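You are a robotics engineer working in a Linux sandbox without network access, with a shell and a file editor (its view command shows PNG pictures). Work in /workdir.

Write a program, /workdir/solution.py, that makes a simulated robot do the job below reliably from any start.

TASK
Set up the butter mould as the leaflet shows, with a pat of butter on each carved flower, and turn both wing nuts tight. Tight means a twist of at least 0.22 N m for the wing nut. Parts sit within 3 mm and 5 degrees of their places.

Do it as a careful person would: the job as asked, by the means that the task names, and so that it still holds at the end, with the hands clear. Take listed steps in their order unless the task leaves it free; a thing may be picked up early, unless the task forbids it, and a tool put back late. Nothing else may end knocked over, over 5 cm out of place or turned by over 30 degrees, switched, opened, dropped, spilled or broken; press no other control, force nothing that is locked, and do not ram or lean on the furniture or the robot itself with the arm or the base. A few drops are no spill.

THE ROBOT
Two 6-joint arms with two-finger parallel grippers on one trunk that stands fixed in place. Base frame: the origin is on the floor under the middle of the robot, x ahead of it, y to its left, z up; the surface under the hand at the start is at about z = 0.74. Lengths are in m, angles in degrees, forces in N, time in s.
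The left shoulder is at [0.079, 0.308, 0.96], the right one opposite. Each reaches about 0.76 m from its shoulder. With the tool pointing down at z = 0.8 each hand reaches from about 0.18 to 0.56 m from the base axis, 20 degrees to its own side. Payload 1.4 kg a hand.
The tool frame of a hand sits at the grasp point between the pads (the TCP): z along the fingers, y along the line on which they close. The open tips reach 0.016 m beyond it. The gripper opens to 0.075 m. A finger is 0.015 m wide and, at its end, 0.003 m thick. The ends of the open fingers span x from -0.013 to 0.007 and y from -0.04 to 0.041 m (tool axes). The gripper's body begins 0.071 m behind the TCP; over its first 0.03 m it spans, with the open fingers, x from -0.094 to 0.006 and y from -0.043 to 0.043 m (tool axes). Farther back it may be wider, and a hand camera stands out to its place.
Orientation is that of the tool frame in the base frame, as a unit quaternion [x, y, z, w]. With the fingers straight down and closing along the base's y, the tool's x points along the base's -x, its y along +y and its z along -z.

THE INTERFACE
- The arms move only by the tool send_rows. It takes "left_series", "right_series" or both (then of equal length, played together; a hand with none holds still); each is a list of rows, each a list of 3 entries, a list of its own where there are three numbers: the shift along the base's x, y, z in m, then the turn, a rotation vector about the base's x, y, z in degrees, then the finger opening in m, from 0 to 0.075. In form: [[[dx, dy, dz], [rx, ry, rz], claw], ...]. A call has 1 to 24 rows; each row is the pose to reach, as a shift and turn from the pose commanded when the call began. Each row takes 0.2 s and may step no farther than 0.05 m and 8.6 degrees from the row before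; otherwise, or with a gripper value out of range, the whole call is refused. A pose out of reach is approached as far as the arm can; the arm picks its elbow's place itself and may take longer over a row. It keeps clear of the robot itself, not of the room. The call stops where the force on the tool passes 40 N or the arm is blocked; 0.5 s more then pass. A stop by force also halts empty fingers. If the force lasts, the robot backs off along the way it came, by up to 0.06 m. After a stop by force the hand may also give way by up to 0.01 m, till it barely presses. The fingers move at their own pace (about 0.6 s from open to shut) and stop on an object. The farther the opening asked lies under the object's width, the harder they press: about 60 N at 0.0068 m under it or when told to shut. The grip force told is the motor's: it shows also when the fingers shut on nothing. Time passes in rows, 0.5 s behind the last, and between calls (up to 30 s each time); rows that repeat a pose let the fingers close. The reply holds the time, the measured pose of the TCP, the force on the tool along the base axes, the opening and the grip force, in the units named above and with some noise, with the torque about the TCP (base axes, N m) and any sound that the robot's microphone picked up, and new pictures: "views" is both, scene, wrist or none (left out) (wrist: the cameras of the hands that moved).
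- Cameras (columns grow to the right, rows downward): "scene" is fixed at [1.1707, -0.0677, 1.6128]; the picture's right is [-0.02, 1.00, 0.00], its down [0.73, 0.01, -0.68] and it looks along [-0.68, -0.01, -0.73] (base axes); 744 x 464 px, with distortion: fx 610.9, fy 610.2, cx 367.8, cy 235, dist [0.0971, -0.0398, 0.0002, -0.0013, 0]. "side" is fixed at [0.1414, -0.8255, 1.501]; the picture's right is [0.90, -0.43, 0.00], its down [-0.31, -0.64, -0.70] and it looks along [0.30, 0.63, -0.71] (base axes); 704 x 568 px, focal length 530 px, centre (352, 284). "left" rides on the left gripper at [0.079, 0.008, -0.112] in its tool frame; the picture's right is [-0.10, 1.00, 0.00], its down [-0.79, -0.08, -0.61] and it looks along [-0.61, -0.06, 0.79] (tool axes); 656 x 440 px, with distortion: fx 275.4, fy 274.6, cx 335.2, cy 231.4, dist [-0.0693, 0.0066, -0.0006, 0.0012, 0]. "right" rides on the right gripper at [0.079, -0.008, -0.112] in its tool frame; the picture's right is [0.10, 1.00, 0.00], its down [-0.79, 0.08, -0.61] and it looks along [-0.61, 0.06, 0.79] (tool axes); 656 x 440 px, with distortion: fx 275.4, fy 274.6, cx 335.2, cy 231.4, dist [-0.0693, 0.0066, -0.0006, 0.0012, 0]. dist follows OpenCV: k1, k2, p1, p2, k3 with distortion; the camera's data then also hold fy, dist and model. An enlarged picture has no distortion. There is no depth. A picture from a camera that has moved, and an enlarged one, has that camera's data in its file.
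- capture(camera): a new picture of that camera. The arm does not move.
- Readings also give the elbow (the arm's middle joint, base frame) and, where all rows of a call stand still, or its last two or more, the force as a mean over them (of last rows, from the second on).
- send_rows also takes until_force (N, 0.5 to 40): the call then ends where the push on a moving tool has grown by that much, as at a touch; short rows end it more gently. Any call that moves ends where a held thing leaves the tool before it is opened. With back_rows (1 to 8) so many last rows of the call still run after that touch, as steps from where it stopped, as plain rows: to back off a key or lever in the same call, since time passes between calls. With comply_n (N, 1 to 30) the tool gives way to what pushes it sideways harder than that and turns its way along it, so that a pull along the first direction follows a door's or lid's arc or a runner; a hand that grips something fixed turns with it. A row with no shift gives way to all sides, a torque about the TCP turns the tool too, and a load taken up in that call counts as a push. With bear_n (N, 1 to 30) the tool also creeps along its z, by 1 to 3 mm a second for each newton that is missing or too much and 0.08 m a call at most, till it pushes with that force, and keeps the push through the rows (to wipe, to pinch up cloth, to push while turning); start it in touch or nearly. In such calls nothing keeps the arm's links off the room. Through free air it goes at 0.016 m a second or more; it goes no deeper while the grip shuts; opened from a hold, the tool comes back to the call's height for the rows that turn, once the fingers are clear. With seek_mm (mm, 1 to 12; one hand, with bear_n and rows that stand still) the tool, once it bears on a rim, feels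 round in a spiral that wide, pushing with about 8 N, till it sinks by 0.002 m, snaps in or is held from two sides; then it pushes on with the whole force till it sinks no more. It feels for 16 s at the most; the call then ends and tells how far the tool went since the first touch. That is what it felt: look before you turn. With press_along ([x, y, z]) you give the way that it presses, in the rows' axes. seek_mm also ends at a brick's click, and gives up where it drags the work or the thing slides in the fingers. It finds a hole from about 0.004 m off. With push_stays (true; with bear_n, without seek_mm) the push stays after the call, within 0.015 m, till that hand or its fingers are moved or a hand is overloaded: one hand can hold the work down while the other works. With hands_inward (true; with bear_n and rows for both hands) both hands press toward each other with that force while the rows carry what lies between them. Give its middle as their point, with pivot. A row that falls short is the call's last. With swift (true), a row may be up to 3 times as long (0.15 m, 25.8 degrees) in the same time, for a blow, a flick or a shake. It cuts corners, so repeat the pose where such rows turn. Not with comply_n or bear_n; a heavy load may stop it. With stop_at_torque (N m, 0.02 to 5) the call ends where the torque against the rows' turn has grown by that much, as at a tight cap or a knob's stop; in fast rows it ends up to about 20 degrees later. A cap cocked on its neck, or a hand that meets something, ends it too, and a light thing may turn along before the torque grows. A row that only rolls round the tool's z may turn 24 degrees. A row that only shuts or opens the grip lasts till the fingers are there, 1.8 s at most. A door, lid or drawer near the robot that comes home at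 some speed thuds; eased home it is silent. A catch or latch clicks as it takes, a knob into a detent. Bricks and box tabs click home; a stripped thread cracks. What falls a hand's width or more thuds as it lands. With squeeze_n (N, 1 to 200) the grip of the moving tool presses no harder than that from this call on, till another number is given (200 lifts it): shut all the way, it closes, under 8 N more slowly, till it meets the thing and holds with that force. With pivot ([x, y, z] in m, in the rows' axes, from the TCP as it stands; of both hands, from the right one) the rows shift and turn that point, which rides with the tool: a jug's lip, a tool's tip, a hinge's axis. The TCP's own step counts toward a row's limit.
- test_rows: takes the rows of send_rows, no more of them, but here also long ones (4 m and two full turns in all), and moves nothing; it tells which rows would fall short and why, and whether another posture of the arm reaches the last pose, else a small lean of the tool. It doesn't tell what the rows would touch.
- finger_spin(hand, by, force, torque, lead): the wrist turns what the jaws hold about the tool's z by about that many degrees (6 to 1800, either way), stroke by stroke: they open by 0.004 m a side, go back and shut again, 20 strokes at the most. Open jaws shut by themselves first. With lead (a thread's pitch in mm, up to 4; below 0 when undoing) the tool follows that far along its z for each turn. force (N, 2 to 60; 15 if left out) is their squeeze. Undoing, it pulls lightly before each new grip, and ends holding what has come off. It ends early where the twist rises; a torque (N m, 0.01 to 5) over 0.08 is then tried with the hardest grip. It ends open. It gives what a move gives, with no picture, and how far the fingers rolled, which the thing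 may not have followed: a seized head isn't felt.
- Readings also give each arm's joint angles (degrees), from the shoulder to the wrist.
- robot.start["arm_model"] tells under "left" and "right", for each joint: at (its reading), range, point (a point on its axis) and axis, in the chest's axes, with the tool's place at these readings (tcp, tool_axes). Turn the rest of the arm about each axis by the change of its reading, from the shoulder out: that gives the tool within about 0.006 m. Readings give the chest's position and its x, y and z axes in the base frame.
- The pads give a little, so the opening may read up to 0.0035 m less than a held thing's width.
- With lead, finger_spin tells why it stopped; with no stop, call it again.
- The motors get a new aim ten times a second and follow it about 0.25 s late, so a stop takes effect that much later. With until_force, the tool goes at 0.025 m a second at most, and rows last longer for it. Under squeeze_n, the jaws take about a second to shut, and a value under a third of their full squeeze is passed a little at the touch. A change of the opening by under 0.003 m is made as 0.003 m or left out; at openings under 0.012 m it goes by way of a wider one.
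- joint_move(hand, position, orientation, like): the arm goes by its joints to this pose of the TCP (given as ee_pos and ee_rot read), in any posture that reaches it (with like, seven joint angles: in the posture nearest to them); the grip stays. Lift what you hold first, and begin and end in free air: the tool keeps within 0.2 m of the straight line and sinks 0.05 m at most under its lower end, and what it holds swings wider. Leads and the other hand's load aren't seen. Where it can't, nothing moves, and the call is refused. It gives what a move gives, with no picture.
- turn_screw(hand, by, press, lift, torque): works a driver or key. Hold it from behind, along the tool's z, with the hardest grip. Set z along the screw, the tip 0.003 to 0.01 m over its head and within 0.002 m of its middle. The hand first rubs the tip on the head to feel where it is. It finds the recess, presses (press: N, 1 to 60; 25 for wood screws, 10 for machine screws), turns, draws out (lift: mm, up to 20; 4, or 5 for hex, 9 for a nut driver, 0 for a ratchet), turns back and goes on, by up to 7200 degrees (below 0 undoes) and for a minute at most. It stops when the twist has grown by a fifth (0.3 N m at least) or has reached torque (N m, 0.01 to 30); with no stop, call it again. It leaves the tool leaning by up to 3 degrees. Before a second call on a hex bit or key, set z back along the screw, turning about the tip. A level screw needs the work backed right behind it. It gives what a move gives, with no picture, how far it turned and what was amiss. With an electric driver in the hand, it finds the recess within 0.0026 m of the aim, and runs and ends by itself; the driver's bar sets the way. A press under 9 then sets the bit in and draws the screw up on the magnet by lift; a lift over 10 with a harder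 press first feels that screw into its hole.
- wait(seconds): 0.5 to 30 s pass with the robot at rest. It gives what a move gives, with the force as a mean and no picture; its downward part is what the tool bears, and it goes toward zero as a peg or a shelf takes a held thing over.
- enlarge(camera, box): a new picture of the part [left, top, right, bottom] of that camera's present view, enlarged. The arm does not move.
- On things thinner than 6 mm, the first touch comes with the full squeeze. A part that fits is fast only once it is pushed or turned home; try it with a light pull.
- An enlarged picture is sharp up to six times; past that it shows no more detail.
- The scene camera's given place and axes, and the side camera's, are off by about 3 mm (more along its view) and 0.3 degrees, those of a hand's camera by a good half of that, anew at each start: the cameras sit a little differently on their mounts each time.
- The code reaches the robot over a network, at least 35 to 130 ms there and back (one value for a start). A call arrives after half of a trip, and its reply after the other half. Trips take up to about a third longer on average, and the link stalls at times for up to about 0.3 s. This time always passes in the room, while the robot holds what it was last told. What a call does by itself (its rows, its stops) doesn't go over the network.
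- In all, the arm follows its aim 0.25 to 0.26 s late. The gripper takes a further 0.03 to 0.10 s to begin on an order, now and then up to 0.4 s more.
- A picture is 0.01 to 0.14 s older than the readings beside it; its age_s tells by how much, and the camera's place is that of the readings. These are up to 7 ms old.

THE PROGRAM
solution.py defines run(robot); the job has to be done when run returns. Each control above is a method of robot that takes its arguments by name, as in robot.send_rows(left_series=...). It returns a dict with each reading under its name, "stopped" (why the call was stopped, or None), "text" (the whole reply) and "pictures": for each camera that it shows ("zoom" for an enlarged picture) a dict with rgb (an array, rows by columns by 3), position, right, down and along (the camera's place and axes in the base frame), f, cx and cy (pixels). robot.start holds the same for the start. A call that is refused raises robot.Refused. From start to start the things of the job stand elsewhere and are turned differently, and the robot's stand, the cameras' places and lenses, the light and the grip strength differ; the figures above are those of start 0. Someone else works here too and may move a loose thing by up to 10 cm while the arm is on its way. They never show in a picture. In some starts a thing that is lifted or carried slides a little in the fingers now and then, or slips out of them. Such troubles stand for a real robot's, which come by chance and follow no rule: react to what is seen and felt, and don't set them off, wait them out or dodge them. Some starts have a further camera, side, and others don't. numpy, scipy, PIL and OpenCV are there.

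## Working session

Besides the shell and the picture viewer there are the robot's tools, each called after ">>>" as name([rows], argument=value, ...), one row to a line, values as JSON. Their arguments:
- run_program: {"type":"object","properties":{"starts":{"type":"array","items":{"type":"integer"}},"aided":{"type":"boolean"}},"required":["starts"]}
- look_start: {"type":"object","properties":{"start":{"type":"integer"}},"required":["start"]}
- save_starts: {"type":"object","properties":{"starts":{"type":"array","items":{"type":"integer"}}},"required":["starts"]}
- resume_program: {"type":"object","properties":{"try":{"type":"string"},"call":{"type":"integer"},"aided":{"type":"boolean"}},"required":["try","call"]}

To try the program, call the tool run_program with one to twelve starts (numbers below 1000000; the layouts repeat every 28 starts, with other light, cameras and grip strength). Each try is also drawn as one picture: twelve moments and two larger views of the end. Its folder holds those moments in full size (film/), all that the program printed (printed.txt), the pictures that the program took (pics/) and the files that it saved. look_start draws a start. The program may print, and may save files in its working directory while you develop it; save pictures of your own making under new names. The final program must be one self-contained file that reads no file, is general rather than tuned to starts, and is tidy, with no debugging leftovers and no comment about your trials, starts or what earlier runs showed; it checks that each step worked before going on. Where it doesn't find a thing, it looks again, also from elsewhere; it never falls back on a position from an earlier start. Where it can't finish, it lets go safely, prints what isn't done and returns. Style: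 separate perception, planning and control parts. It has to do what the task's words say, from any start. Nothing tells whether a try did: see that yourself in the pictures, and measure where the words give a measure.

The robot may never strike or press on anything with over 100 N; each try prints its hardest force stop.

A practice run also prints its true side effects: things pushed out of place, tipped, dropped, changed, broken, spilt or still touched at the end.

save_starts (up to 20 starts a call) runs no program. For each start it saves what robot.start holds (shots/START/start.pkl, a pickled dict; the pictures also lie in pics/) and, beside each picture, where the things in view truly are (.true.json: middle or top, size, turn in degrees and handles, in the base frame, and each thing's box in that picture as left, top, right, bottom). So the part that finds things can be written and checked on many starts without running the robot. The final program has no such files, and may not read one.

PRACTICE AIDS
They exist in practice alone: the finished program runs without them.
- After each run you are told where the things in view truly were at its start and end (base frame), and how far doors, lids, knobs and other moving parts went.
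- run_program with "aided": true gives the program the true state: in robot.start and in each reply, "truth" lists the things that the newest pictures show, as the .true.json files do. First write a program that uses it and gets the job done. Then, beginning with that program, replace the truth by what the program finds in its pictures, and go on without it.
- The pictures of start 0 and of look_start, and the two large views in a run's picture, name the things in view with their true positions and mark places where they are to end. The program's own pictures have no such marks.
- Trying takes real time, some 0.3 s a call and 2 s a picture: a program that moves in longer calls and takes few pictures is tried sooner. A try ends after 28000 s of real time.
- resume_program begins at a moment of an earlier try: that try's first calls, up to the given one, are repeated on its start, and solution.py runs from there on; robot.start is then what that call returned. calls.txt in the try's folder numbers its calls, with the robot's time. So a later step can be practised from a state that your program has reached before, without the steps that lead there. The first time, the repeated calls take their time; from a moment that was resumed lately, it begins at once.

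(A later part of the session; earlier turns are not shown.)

View /workdir/runs/080_start23/film.png

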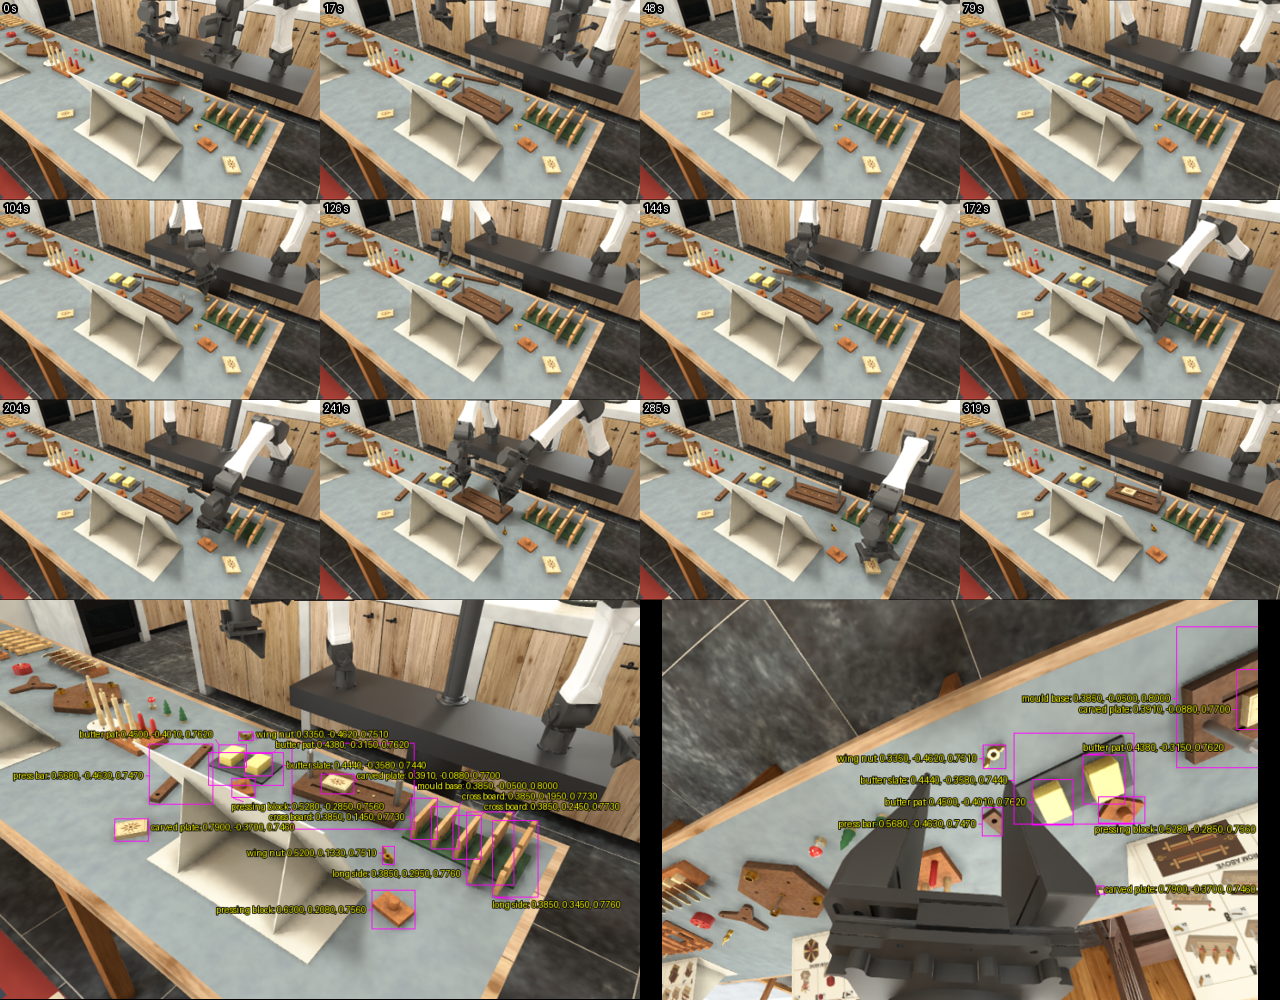

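View /workdir/runs/080_start22/film.png

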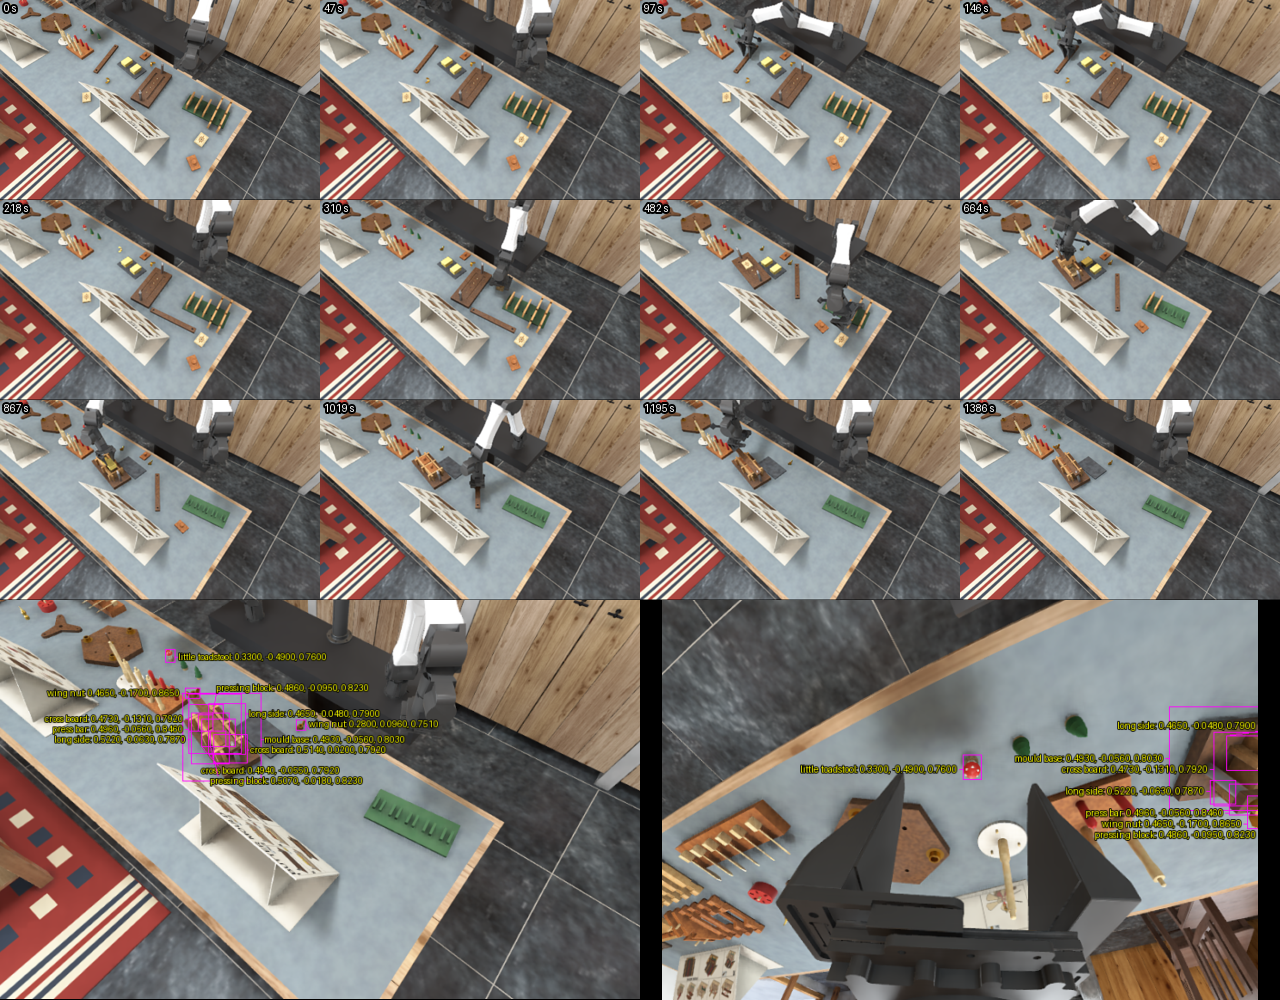

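```bash
cd /workdir; cat src/job.py; cut -c1-200 runs/080_start23/log.txt | grep -v '^CK' | head -120
```

```text
from skills import *

# ---------------------------------------------------------------- the job

MOST_STEPS, MOST_TROUBLES = 110, 30


class Job:
    """Follows the leaflet, planning each piece of work afresh from what the model holds."""

    def __init__(self, worker):
        self.worker, self.world, self.planner = worker, worker.world, worker.planner
        self.steps, self.move, self.nuts = leaflet_steps(), None, []
        self.site, self.base_moves, self.prepared, self.stuck, self.corridors = None, 0, set(), set(), {}

    @property
    def base(self):
        return self.worker.base

    def seats_for(self, kind):
        return [seat for step in self.steps for seat in step if seat.kind == kind and not seat.thing]

    def route(self, thing, seats, where, **options):
        """The way of a part to one of these seats, with the base at `where`. A nut best goes to the stud on its own
        side, in the hand of that side."""
        goals, extra = [(seat, local) for seat in seats for local in seat.poses()], 0
        if thing.kind == "wing nut":
            sides = np.sign([(where @ local)[1, 3] - where[1, 3] for _, local in goals])
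            self.nuts = self.nuts or sorted(self.world.of_kind("wing nut"), key=lambda t: t.pose[1, 3])
            astray = (sides > 0) != self.nuts.index(thing)
            extra = [4 * (sides * hand.kin.foot[1] < 0) + 15 * astray * (len(seats) > 1) for hand in self.planner.hands]
        move = self.planner.route(thing, [where @ raised(local, seat.drop) for seat, local in goals], extra, **options)
        if move and move.goal is not None:
            move.goal = goals[move.goal]
        return move

    def route_in_turn(self, thing, where, aside=False):
        """The way of a part to its seat, with all built in by then that the leaflet has before it."""
        order = [step[0].kind for step in self.steps]
        left = [t for t in self.world.things if t is not thing and t is not self.base
                and (t.kind not in order or order.index(t.kind) >= order.index(thing.kind))]
        later = Relief(self.planner.floor, left + [Body(self.base.shape if thing.kind == order[0] else MOULD, where)])
        return self.route(thing, self.seats_for(thing.kind), where, aside=aside, later=later)

    def keep_clear(self, where):
        self.planner.reserved = [footprint(self.base.shape, where, 0.03)] + [
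            corridor for thing, corridor in self.corridors.items() if not thing.base]

    def unblock(self, thing, seats):
        """The move that takes another part out of the way of the hand that is to fetch this one, or None."""
        others = sorted((t for t in self.planner.loose() if t is not thing), key=lambda t: norm(t.centre - thing.centre))
        for other in others[:4]:
            move = self.route(thing, seats, self.base.pose, without=other)
            if move:
                self.corridors[thing] = apply(stance(thing) @ move.tool, CLOUD.hull * 1.2)
                self.keep_clear(self.base.pose)
                return self.route_in_turn(other, self.base.pose, aside=True)
        return None

    def rake_for(self, thing):
        """The move with the bar that serves to draw a far part nearer, or None."""
        bar = self.world.of_kind("press bar")[0]
        if thing in self.planner.loose() and thing is not bar and not bar.base and thing.shoves < 3:
            for place, pull in self.planner.rakes(thing, bar)[:12]:
                move = self.planner.route(bar, [place, place @ pose(rot_z(math.pi))], as_rake=True)
                if move and move.cost < 12:
                    move.rakes = None if move.goal is None else (thing, pull)
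                    return move
        return None

    def nudge(self, thing):
        """Pushes a part to where it is easier to grasp. Returns whether there was a way to."""
        plan = thing.shoves < 5 and self.planner.nudge(thing)
        if plan:
            thing.shoves += 1
            self.worker.nudge(thing, *plan)
        return bool(plan)

    def carry(self, move):
        if move.spare() < (STRAIN if move.thing.tried_grasps else 0.03):
            move = self.rake_for(move.thing) or move
        self.move = move
        self.worker.note("move", move)
        self.worker.pick(self.worker.call_on(move.hand), move)
        self.worker.deliver(move)

    def prepare(self):
        """Clears the site, brings the base there, and moves the parts that could not be fetched once the mould stands.
        Returns whether there was something to do."""
        if self.site is None:
            self.site = self.planner.site(self.base, self.stuck)
        sited = norm(pose_gap(self.base.pose, self.site)[0]) < 0.02 and abs(
            wrap(yaw_of(self.base.pose) - yaw_of(self.site), math.pi)) < 10 * DEG or self.base_moves >= 3
        where = self.base.pose if sited else self.site
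        self.keep_clear(where)
        in_way = self.planner.fallen_on(self.base) + ([] if sited else self.planner.lying_on(self.base, where))
        for thing in in_way + [t for t in self.planner.loose() if t not in self.prepared]:
            move = self.route_in_turn(thing, where, aside=thing in in_way)
            if not move and min(norm((thing.centre - hand.kin.foot)[:2]) for hand in self.planner.hands) > 0.55:
                move = self.rake_for(thing)
            if move and move.goal and move.thing is thing:
                self.prepared.add(thing)
            elif move:
                self.carry(move)
                return True
            elif thing in in_way and not sited and thing not in self.stuck:
                self.stuck.add(thing)
                self.site = None
                return True
        if not sited:
            self.base_moves, self.prepared = self.base_moves + 1, set()
            self.worker.move_base(self.site)
        return not sited

    def build(self, step):
        """Brings a part of this step nearer to its seat, or screws it down."""
        started = [seat for seat in step if seat.thing and not seat.done]
        if started:
            return self.worker.screw_down(started[0])
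        seat = next(seat for seat in step if not seat.done)
        seats = self.seats_for(seat.kind) if seat.kind == "wing nut" else [seat]
        self.keep_clear(self.base.pose)
        parts = [t for t in self.world.of_kind(seat.kind) if not t.base]
        if seat.kind != "wing nut" and any(self.worker.settle_in(t, seat) for t in parts):
            return None
        moves = [self.route(t, seats, self.base.pose) if t in parts else self.route_in_turn(t, self.base.pose, aside=True)
                 for t in self.planner.fallen_on(self.base)]
        if not any(moves):
            moves = [self.route(t, seats, self.base.pose) for t in parts]
        if not any(moves):
            moves = [self.unblock(t, seats) or self.rake_for(t) for t in parts]
        if any(moves):
            self.carry(min(filter(None, moves), key=lambda move: move.cost))
        elif not any(self.nudge(t) for t in parts):
            raise Stuck("there is no way to fetch a " + seat.kind)

    def advance(self):
        """Does the next piece of work. Returns False when there is none left."""
        step = next((step for step in self.steps if not all(seat.done for seat in step)), None)
        lost = [t for t in self.world.things if t.lost or t.strikes > 2]
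        if step is None:
            return False
        if self.base is None:
            self.worker.survey()
        elif self.move and self.move.thing.holder and not self.base.lost:
            if self.move.tries > 1 and not self.move.droop:
                self.move = self.planner.aside(self.move.hand)
            self.worker.deliver(self.move)
        elif lost:
            lost[0].lost = True
            self.worker.find_again(lost[0])
        elif any(seat.thing for seat in self.steps[0]) or not self.prepare():
            self.build(step)
        return True

    def recover(self):
        """Takes note of what has left the fingers, and gets the hands clear."""
        for hand, arm in self.worker.arms.items():
            if hand.has_lost_load():
                thing = hand.load
                self.world.put(thing, at_rest(thing.kind, thing.pose), spread(30, 30))
                thing.lost = True
        for arm in self.worker.arms.values():
            self.worker.withdraw(arm)

    def work(self):
        troubles, shaken = 0, False
        for _ in range(MOST_STEPS):
            try:
                if shaken:
                    self.recover()
                shaken = False
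                if not self.advance():
                    return
            except Stuck:
                raise
            except Exception as trouble:
                print("Trouble:", trouble)
                troubles, shaken = troubles + 1, True
                if troubles > MOST_TROUBLES:
                    break
        raise Stuck("too many tries have failed")

    def finish(self):
        """Puts down what a hand still holds, takes the hands away, and tells what is left."""
        for _ in range(3):
            try:
                self.recover()
                if self.move and self.move.thing.holder:
                    self.worker.deliver(self.move if self.move.droop else self.planner.aside(self.move.hand))
                self.worker.park()
                break
            except Exception as trouble:
                print("Trouble:", trouble)
        left = [seat.kind for step in self.steps for seat in step if not seat.done]
        print("Not done: " + ", ".join(left) if left else "The mould is set up and both wing nuts are tight.")


def run(robot):
    world = World(robot.start)
    job = Job(Worker(robot, world, Planner(world)))
    try:
        job.work()
    except Stuck as reason:
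        print("Giving up:", reason)
    job.finish()
[12 84s] === move wing nut right cost 3.5 lean -38 w 46 [296.0 93.1 749.0] -> [340.0 -460.0 741.9] False 
[17 111s] grasp miss [0.5 0.9 -0.3] [0.3 -0.1 -0.1]
[18 113s] width 45.0 46.0
[19 115s] inward [30.  0.  0.]
[23 128s] tilt 11.26
[25 131s] === move press bar right cost 4.8 lean 30 w 28 [313.7 -231.2 739.9] -> [580.0 -460.0 740.0] False 
[29 141s] grasp miss [0.7 0.7 0.6] [-0.2 -0.1 -0.0]
[30 142s] width 27.2 28.0
[31 144s] inward [15.  0.  0.]
[34 153s] tilt 0.38
[36 156s] === move wing nut left cost 12.5 lean 15 w 46 [507.3 132.7 749.0] -> [500.0 140.0 749.0] False 
[38 166s] look l wing  0.93/78 | bad: ['leafl']
[40 170s] look l wing  0.90/97 | bad: ['leafl']
[41 172s] grasp miss [-0.0 0.6 -1.0] [0.1 -0.1 0.2]
[42 174s] width 45.0 46.0
[43 176s] look l wing  0.98/86 | bad: ['leafl']
[43 176s] inward [0. 0. 0.]
[45 180s] tilt 88.79
[47 184s] look l wing  0.89/85 | bad: ['leafl']
[47 184s] === move wing nut left cost 17.1 lean 54 w 46 [501.1 141.6 748.6] -> [560.0 120.0 743.9] False 
[52 200s] grasp miss [1.0 0.5 1.6] [-0.1 -0.1 0.2]
[53 202s] width 44.3 46.0
[54 204s] inward [0. 0. 0.]
[57 214s] tilt 26.79
[66 236s] width 15.7 16
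[70 241s] width 15.8 16
[71 245s] base [386.7 -45.3 740.0] 99.2 site [380.0 -45.0 740.0] 100.0 0.0
[74 249s] === move wing nut left cost 4.1 lean 40 w 18 [560.0 121.5 739.8] -> [520.0 140.0 740.0] False 
[76 259s] look l wing  0.99/64 | bad: ['press']
[77 261s] look l wing  0.99/68 | bad: ['press']
[78 264s] look l wing  0.95/83 | bad: ['press']
[79 265s] grasp miss [-1.1 0.0 0.3] [0.1 0.0 -0.1]
[80 267s] width 16.9 18.0
[81 268s] look l wing  0.97/62 | bad: ['press']
[81 268s] inward [0. 0. 0.]
[83 273s] tilt 0.34
[85 276s] look l wing  0.98/75 | bad: ['press']
[86 276s] spot pressing block was [560.6 224.8 740.6] ('q 0.91 share 1.00', '[628.6 215.9 740.4]', 81, 0) []
[86 276s] === move carved plate left cost 1.3 lean 20 w 46 [593.0 335.6 739.7] -> [393.7 -83.8 764.0] True 
[89 285s] grasp miss [0.6 -0.5 -0.2] [-0.3 -0.0 -0.0]
[90 287s] width 45.2 46.0
[91 289s] inward [-13.   -7.5   0. ]
[94 297s] align [-1.6 -1.1 12.6] [-0.4 -0.0 0.2]
[96 299s] align [0.3 1.3 9.9] [0.0 -0.3 0.2]
[97 302s] down [0.0 0.4 0.3] [-0.2 -0.0 -0.3] entry 5 cmd -2 F [-1.1 -0.4 2.3] off [0.0 0.0 0.0] 
[98 303s] down [0.1 0.4 0.3] [-0.1 -0.0 -0.2] entry 0 cmd 0 F [-1.0 0.7 2.3] off [0.0 0.0 0.0] 
[100 306s] placed [-0.0 0.3 0.5] [-0.2 -0.2 -0.1]
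STUCK there is no way to fetch a carved plate
Not done: carved plate, long side, long side, cross board, cross board, cross board, butter pat, butter pat, pressing block, pressing block, press bar, wing nut, wing nut
```

```bash
cd /workdir; cat src/skills.py | head -420
```

```text
from control import *


class Stuck(Exception):
    """The job cannot be finished."""


class Seat:
    """A part's place in the base's frame. It is let go `drop` above it and may first touch at the `entries` above it."""

    def __init__(self, kind, x, y, z, turn=0, entries=(), drop=0):
        self.kind, self.pose = kind, pose(rot_z(turn * DEG), np.array([x, y, z]) * MM)
        self.entries, self.drop = np.array(entries) * MM, drop * MM
        self.thing, self.hand, self.done = None, None, False

    def poses(self):
        return [self.pose @ pose(rot_z(a * DEG)) for a in range(0, 360, 30 if self.kind == "wing nut" else 180)]


def leaflet_steps():
    return [[Seat("carved plate", x, 0, 24, entries=[5]) for x in (-39, 39)],
            [Seat("long side", 0, y, 18, entries=[18, 6]) for y in (-29, 29)],
            [Seat("cross board", x, 0, 24, 90, entries=[50, 22]) for x in (0, -78, 78)],
            [Seat("butter pat", x, 0, 36, entries=[38], drop=22) for x in (-39, 39)],
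            [Seat("pressing block", x, 0, 64, entries=[10]) for x in (-39, 39)],
            [Seat("press bar", 0, 0, 97, entries=[23])],
            [Seat("wing nut", x, 0, 118, entries=[2]) for x in (-118, 118)]]


NUT_DOWN, PITCH, TIGHT = 0.111, 1.25 * MM, 0.48
BOSS_GRASP = pinch(0, 0, 3.5 * MM, 0, 0)


def resting_doubt(thing, place, shift_mm, turn_deg):
    """The covariance of a thing that rests on the table or on other things; a lying nut may also roll onto a wing."""
    cov = spread((shift_mm, shift_mm, 0.2), (0.2, 0.2, turn_deg)) + is_perched(thing.kind, place) * spread(3, 4)
    return cov + (thing.kind == "wing nut" and rest_of(thing.kind, place) == 1) * spread(0, (0, 0, 12), place[:3, :3])


class Worker:
    """The handling skills."""

    def __init__(self, link, world, planner):
        self.link, self.world, self.planner = link, world, planner
        self.arms = {hand: Arm(link, world, name) for name, hand in world.hands.items()}
        self.finder, self.base = Finder(world), None

    def note(self, *words):
        pass

    def way(self, arm, goal, opening):
        up, middle, over = self.planner.path(arm.hand, goal, arm.opening if opening is None else opening)
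        rise = arm.straight(up, 0.025) if norm(pose_gap(arm.hand.tool, up)[0]) > 2 * MM else []
        return rise + [middle, over] + arm.straight(goal, 0.02, over)

    def travel(self, arm, goal, opening=None, look=True):
        arm.go(self.way(arm, goal, opening), opening, look=look)

    def park(self, needed=None):
        """Takes the arms home, both at once if both are out, unless only the needed one is."""
        homes = {arm: mirrored(hand, *HOME) for hand, arm in self.arms.items()}
        out = [arm for arm, home in homes.items() if norm(pose_gap(arm.hand.tool, home)[0]) > 0.05]
        if len(out) == 2:
            go_together({arm: self.way(arm, homes[arm], None) for arm in out})
        elif out and out[0] is not needed:
            self.travel(out[0], homes[out[0]], look=False)

    def call_on(self, hand):
        """The arm of this hand, with the other one out of its way."""
        self.park(self.arms[hand])
        return self.arms[hand]

    def look_from(self, hand, tool):
        """The arm of this hand, with a picture from this pose or as near to it as it gets."""
        arm = self.call_on(hand)
        try:
            self.travel(arm, tool, OPEN)
        except FellShort:
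            arm.rest()
        return arm

    def survey(self):
        """Finds the parts and maps the table: from across it, from high above, and if need be from nearer by."""
        for hand, arm in self.arms.items():
            arm.go([mirrored(hand, *HOME)], OPEN)
        self.finder.take_in(View(self.link.capture(camera="scene")["pictures"]["scene"]), self.world.cameras["scene"])
        for rows in (HIGH_LOOKOUTS, LOW_LOOKOUTS):
            for hand, tool in self.planner.lookouts(rows):
                self.finder.take_in(View(self.look_from(hand, tool).picture), hand)
            self.finder.settle()
            missing = [looks.shape.name for looks in self.finder.missing() if looks.shape.name != "leaflet"]
            if not missing:
                self.finder.add_holders()
            self.planner.floor = self.finder.floor()
            if not missing:
                self.base = self.world.of_kind("base")[0]
                for name, camera in self.world.cameras.items():
                    if name != "scene":
                        self.world.observe(View(self.link.capture(camera=name)["pictures"][name]), camera)
                return
        raise Stuck("not found: " + ", ".join(missing))

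    def search_views(self, point):
        """Pictures of the place round the point, then of the whole table, each with its camera and how far to look."""
        for camera in self.world.cameras.values():
            view = self.enlarged(camera, point + box_dots((-0.12, 0.12), (-0.12, 0.12), (0, 0), 1))
            if view:
                self.world.observe(view, camera)
                yield view, camera, 0.15
        for views, reach in ((self.planner.vantages(point), 0.15), (self.planner.lookouts(LOW_LOOKOUTS + HIGH_LOOKOUTS), 1.5)):
            for hand, tool in views:
                arm = self.look_from(hand, tool)
                arm.look()
                yield arm.view, hand, reach

    def find_again(self, thing):
        """Looks for a lost thing till one picture shows it clearly or two agree."""
        earlier = []
        for view, camera, reach in self.search_views(thing.centre):
            sighting = self.finder.spot(view, camera, thing, reach)
            self.note("spot", view, thing, sighting)
            if sighting and sighting.quality > 0.5:
                if sighting.quality > 0.78 or any(norm(s.centre - sighting.centre) < 8 * MM for s in earlier):
                    self.world.relocate(thing, sighting.pose, resting_doubt(thing, sighting.pose, 3, 4), camera)
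                    return
                earlier.append(sighting)
        raise Stuck("a %s cannot be found" % thing.kind)

    def distrust(self, thing):
        """Allows for a thing having slid between the pads, or having been pushed."""
        if thing.holder:
            about_pads = carried(np.eye(3), thing.grip[:3, 3] - PAD)
            turn = min(0.6 / thing.shape.size.max(), 10)
            self.world.loosen(thing, about_pads @ spread((5, 0.4, 5), (turn / 4, turn, turn / 4)) @ about_pads.T)
        else:
            self.world.loosen(thing, spread(3, 4) if thing.base else resting_doubt(thing, thing.pose, 8, 8))

    def watch(self, arm, *things):
        """Looks from the hand, and once more with less trust in the model if one of these things does not fit."""
        state = self.world.state()
        arm.look()
        self.note("look", arm, things)
        doubtful = [t for t in things if not t.fits()]
        if doubtful:
            self.world.restore(state)
            arm.rest()
            self.world.slacken(arm.hand, 9)
            for t in doubtful:
                self.distrust(t)
            state = self.world.state()
            arm.look()
            self.note("look", arm, things)
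            for t in things:
                if not t.fits(0.5 if t.holder else 0.4 if t.base or t is self.base else 0.62):
                    self.world.restore(state)
                    t.lost = not t.holder and not t.base
                    raise Trouble("the %s is not where it should be" % t.kind)
        for t in self.planner.loose():
            if t.seen[1] > 40 and not t.holder:
                t.strikes = (t.strikes + 1) * (t.seen[0] < 0.4)

    def enlarged(self, camera, points):
        """An enlarged picture of these points from a fixed camera, or None if they are out of its view."""
        box = camera.box_round(points)
        return box and View(self.link.enlarge(camera=camera.name, box=box)["pictures"]["zoom"])

    def glance(self, thing):
        """Fits the model to the fixed camera that shows most of the thing; of a held one, most that the hand's doesn't."""
        def worth(camera):
            camera.view.pose = camera.pose
            shown = visible_edges(camera.view, thing, self.world.known, self.world.covers(camera), 1.0)["weight"].sum()
            return shown * (0.3 + abs(unit(thing.centre - camera.pose[:3, 3]) @ thing.holder.tool[:3, 1]) if thing.holder else 1)

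        def agreement():
            """How well the thing fits this picture and the last one from the hand that holds it."""
            for picture, eye in views:
                picture.pose = eye.pose
            return np.mean([support(picture, thing, self.world.known, self.world.covers(eye))[0] for picture, eye in views])

        camera, thing.seen = max(self.world.cameras.values(), key=worth), (0.0, 0.0)
        view = self.enlarged(camera, apply(thing.pose, thing.shape.corners))
        if not view:
            return
        state = self.world.state()
        self.world.observe(view, camera)
        self.note("glance", view, (thing, self.base), camera.name)
        if thing.seen[1] > 25 and not thing.fits(0.62 if thing.kind == "butter pat" else 0.82):
            views = [(view, camera)] + ([(self.arms[thing.holder].view, thing.holder)] if thing.holder else [])
            before, first, seen = agreement(), self.world.state(), thing.seen
            self.world.restore(state)
            self.distrust(thing)
            for picture, eye in views:
                self.world.observe(picture, eye)
            self.note("glance", view, (thing, self.base), "again %.2f %.2f" % (before, agreement()))
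            if agreement() < max(before + 0.08, 0.6):
                self.world.restore(first)
                thing.seen = seen

    def steer(self, arm, target, tolerance, tries=3):
        """Corrects by the readings till the tool is at the pose."""
        for _ in range(tries):
            if norm(pose_gap(arm.hand.tool, target)[0]) < tolerance:
                break
            arm.go([target], pace=0.3)

    def close_on(self, arm, move):
        """Grips a part. The fingers pass the squeeze asked at the touch, so a pat gets the least, and again till it holds."""
        def holds():
            return arm.hand.squeeze > 1.8 and arm.hand.width < move.width - 0.4 * MM

        if move.thing.kind != "butter pat":
            arm.grip(0, squeeze_n=200 if move.thing.kind != "wing nut" else 10 if move.width > 0.03 else 25)
            return
        for squeeze in (1, 1, 1, 1.5, 1.5, 2, 2):
            arm.grip(0, 2, squeeze_n=squeeze)
            if not holds():
                arm.grip(0, 2)
            if holds():
                return
            arm.grip(move.width + 9 * MM)
        raise Trouble("the fingers do not take hold of the butter pat")

    def pick(self, arm, move):
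        thing, hand = move.thing, arm.hand

        def tool(height):
            return raised(stance(thing) @ move.tool, height)

        thing.tried_grasps.append((hand, move.tool))
        over = apply(thing.pose, thing.shape.corners)[:, 2].max() - apply(tool(0), CLOUD.hull)[:, 2].min()
        self.travel(arm, tool(over + 0.04), move.opening)
        self.watch(arm, thing)
        arm.go(arm.straight(tool(over + 0.005)), look=True)
        self.watch(arm, thing)
        touching = thing.kind == "wing nut" and rest_of(thing.kind, thing.pose) > 0
        arm.go(arm.straight(tool(3 * MM * touching), 0.006), look=True)
        self.watch(arm, thing)
        self.steer(arm, tool(3 * MM * touching), 1.5 * MM)
        if touching:
            arm.go(arm.straight(tool(-1.5 * MM), 0.003), free=False)
        self.note("grasp", arm, tool(0))
        miss, ahead = pose_gap(hand.tool, tool(0))[0], -unit(np.cross(UP, hand.tool[:3, 1]))
        short = np.clip(miss @ ahead, 0, 0.02 * (hand.joints[2] < CREEPS_BELOW))
        if norm(miss - ahead * short) > 8 * MM:
            raise Trouble("the hand does not get to the " + thing.kind)
        thing.lost, thing.guesses = True, [thing.pose]
        self.close_on(arm, move)
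        self.note("width", hand.width / MM, move.width / MM)
        if abs(hand.width - move.width + 1 * MM) > (12 if move.rough else 5 if thing.kind == "butter pat" else 3.5) * MM:
            raise Trouble("the grip on the %s failed" % thing.kind)
        planned, grip = inv(move.tool), inv(hand.tool) @ thing.pose
        d, turn = pose_gap(planned, grip)
        grip, cov = moved(planned, d * [1, 0, 1], turn * [0, 1, 0]), spread((0.8, 0.2, 0.8), (0.4, 1.5, 0.25))
        if move.rough:
            grip = between(planned, inv(hand.tool) @ thing.pose, 0.5)
            cov = spread(3, (3, 3, 12), planned[:3, :3] @ thing.pose[:3, :3].T)
        elif thing.kind == "butter pat":
            across = np.abs(move.tool[:2, 1])
            thing.shape = make_butter(squeezed=1 - across * (1 - (hand.width + 0.2 * MM) / move.width))
        elif thing.kind == "pressing block" or (thing.kind == "wing nut" and not touching):
            grip = moved(grip, turn=planned[:3, 2] * (turn @ planned[:3, 2]))
            cov = cov + spread(0, (0, 0, 3), planned[:3, :3])
        elif thing.kind == "wing nut":
            grip = inv(hand.tool) @ thing.pose
            grip = moved(grip, -apply(grip, UP * WING_TIP) * [0, 1, 0])
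            about_tips = carried(np.eye(3), -grip[:3, 2] * WING_TIP)
            cov = about_tips @ spread((1, 0.3, 1), (4, 7, 4)) @ about_tips.T
        self.world.take(thing, hand, grip, cov)
        arm.go(arm.straight(raised(hand.tool, 0.03), 0.01), look=True)
        self.watch(arm, thing)
        inward = self.planner.off_edge(hand)
        self.note("inward", inward / MM)
        if inward.any():
            arm.go(arm.straight(moved(hand.tool, inward)))

    def let_go(self, arm, move, opening):
        self.world.put(move.thing, move.thing.pose, spread(1.5, 2), arm.hand)
        arm.grip(opening, 2)

    def put_down(self, arm, move):
        thing = move.thing

        def tool(height):
            planned = move.place @ (move.tool if move.rough or thing.kind == "wing nut" else inv(thing.grip))
            lowest = apply(planned @ thing.grip, thing.shape.corners)[:, 2].min()
            return raised(planned, TABLE + height - lowest)

        self.travel(arm, tool(0.02))
        arm.look()
        arm.go(arm.straight(tool(-1.5 * MM), 0.005), free=False)
        self.note("tilt", math.degrees(math.acos(thing.pose[2, 2])))
        if apply(thing.pose, thing.shape.corners)[:, 2].min() > TABLE + 5 * MM:
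            self.planner.floor.shun(move.place[:3, 3])
            move.tries += 1
            raise Trouble("the %s does not get down to the table" % thing.kind)
        self.let_go(arm, move, move.opening)
        rest = at_rest(thing.kind, thing.pose)
        self.world.put(thing, rest, resting_doubt(thing, rest, 2.5, 5), arm.hand)
        thing.guesses = []
        back = -unit(arm.hand.tool[:3, 2] * [1, 1, 0]) * 0.02 * (move.opening < move.width + 7 * MM)
        clear = moved(arm.hand.tool, back + UP * 4 * MM)
        arm.go(arm.straight(clear, 0.007) + arm.straight(raised(clear, 0.046), start=clear), look=True)
        self.watch(arm, thing)

    def swing(self, arm, move, droop):
        """Lets the bar turn to this slope in a light grip on one end, with its other end on the table."""
        bar, level = move.thing, move.place @ move.tool
        ahead, length = -unit(np.cross(UP, level[:3, 1])), bar.shape.size[0] / 2 - RAKE_HOLD[0]
        way = [moved(level, length * (ahead * (1 - math.cos(a)) + UP * math.sin(a))) for a in np.linspace(move.droop, droop, 12)]
        self.travel(arm, raised(way[0], 0.005), look=False)
        arm.grip(0, 3, squeeze_n=2)
        move.droop = droop
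        arm.go(way, free=False)
        arm.grip(0, 3, squeeze_n=200)
        self.world.take(bar, arm.hand, about(PAD, rot_y(droop)) @ inv(move.tool), spread((2, 0.2, 2), (0.4, 3, 0.4)))
        arm.go(arm.straight(raised(arm.hand.tool, 0.02)), look=True)
        self.watch(arm, bar)

    def rake(self, arm, move):
        """Draws a far part nearer with the end of the bar, which is then to go back to where it lay."""
        bar, (thing, pull) = move.thing, move.rakes
        start = moved(move.place @ move.tool @ about(PAD, rot_y(DROOP)) @ inv(move.tool), -thing.pose[:3, 3])
        move.rakes, move.goal, move.place = None, None, bar.guesses[0]
        thing.shoves += 1

        def tool(height, part=0.0):
            return moved(start, thing.pose[:3, 3] + UP * height + pull * part) @ inv(bar.grip)

        self.swing(arm, move, DROOP)
        self.travel(arm, tool(0.04))
        self.watch(arm, bar, thing)
        arm.go(arm.straight(tool(0.01)), look=True)
        self.watch(arm, bar, thing)
        self.glance(thing)
        self.note("grasp", arm, tool(0.01))
        low, end = -5 * MM, 1 + 0.02 / norm(pull)
        way = arm.straight(tool(low), 0.005) + arm.straight(tool(low, end), 0.008, tool(low))
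        arm.go(way + arm.straight(tool(0.04, end - 0.1), 0.012, way[-1]), free=False)
        self.take_as_shoved(thing, pull * 0.9)

    def take_as_shoved(self, thing, push):
        there = moved(thing.pose, push)
        self.world.put(thing, there, resting_doubt(thing, there, 15, 15))
        thing.lost, thing.guesses, thing.tried_grasps = True, [there], []

    def nudge(self, thing, hand, tool, push):
        """Pushes a part clear of its neighbours with the fingertips."""
        arm, start = self.call_on(hand), moved(tool, -thing.pose[:3, 3])
        self.travel(arm, raised(tool, 0.06), POKING)
        self.watch(arm, thing)
        arm.go(arm.straight(moved(start, thing.pose[:3, 3] + UP * 0.025)), look=True)
        self.watch(arm, thing)
        start = moved(start, thing.pose[:3, 3])
        end = moved(start, push + unit(push) * 0.01)
        self.take_as_shoved(thing, push)
        way = arm.straight(start, 0.006) + arm.straight(end, 0.005, start) + arm.straight(raised(end, 0.05), 0.01, end)
        arm.go(way, free=False)

    def deliver(self, move):
        """Takes the part in the hand to its seat or to its place on the table."""
        arm = self.call_on(move.hand)
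        move.tries += 1
        if move.rakes:
            self.rake(arm, move)
        if move.droop:
            self.swing(arm, move, 0)
        if not move.goal:
            self.put_down(arm, move)
        elif move.thing.kind == "wing nut":
            self.start_nut(arm, move)
        else:
            self.insert(arm, move)

    def withdraw(self, arm):
        """Lifts a hand that is down among the things; an empty one opens a little first."""
        if arm.hand.tool[2, 3] < TABLE + 0.17:
            if not arm.hand.load:
                arm.go([arm.hand.tool], min(arm.hand.width + 0.012, OPEN), free=False)
            with contextlib.suppress(FellShort):
                arm.go(arm.straight(raised(arm.hand.tool, 0.04), 0.008))

    def misfit(self, thing, place):
        """How far the part's lower corners are from over their places, and how high the highest is above its place."""
        corners = np.array([(x, y, 0) for x in (-0.5, 0.5) for y in (-0.5, 0.5)]) * thing.shape.size
        gaps = apply(inv(place) @ thing.pose, corners) - corners
        return np.abs(gaps[:, :2]).max(), gaps[:, 2].max()

    def hover(self, arm, thing, local, height, tolerance):
        """Brings the held part over its seat, and corrects it by eye."""
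        for _ in range(3):
            arm.go(arm.straight(self.base.pose @ raised(local, height) @ inv(thing.grip), 0.008), look=True)
            self.watch(arm, thing, self.base)
            if self.misfit(thing, self.base.pose @ local)[0] < tolerance:
                break
        self.note("align", thing, self.base.pose @ local)

    def peck(self, arm, thing, local, entry, depth):
        """Lowers the part past an entry. Where it lands on the rim, the picture shows how to aim the next try."""
        offset, limit, rng = np.zeros(3), np.array([4 * MM, 4 * MM, 2 * DEG]), np.random.default_rng(0)

        def tool(height):
            return self.base.pose @ local @ pose(rot_z(offset[2]), (*offset[:2], height)) @ inv(thing.grip)

        for attempt in range(12):
            above = tool(entry + 4 * MM)
            arm.go([above] * 3 + arm.straight(tool(depth), 0.0025, above), pace=0.3, free=False, look=True)
            self.world.jolt(thing)
            self.watch(arm, thing, self.base)
            if attempt % 3 == 1 or thing.kind == "butter pat":
                self.glance(thing)
            self.note("down", thing, self.base.pose @ local, entry, depth, arm.hand.force, offset)
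            at = inv(self.base.pose @ local) @ thing.pose
            tipped_up = thing.kind == "butter pat" and at[2, 2] < math.cos(2.5 * DEG)
            if self.misfit(thing, self.base.pose @ local)[1] < entry - 2.5 * MM and not tipped_up:
                return offset
            scatter = rng.normal(size=3) * [0.6 * MM, 0.6 * MM, 0.5 * MM / thing.shape.size[0]] * (attempt > 2)
            offset = np.clip(offset - 0.7 * np.array([*at[:2, 3], yaw_of(at)]) + scatter, -limit, limit)
        raise Trouble("the %s does not go in" % thing.kind)

    def sweep_in(self, arm, thing, local):
```

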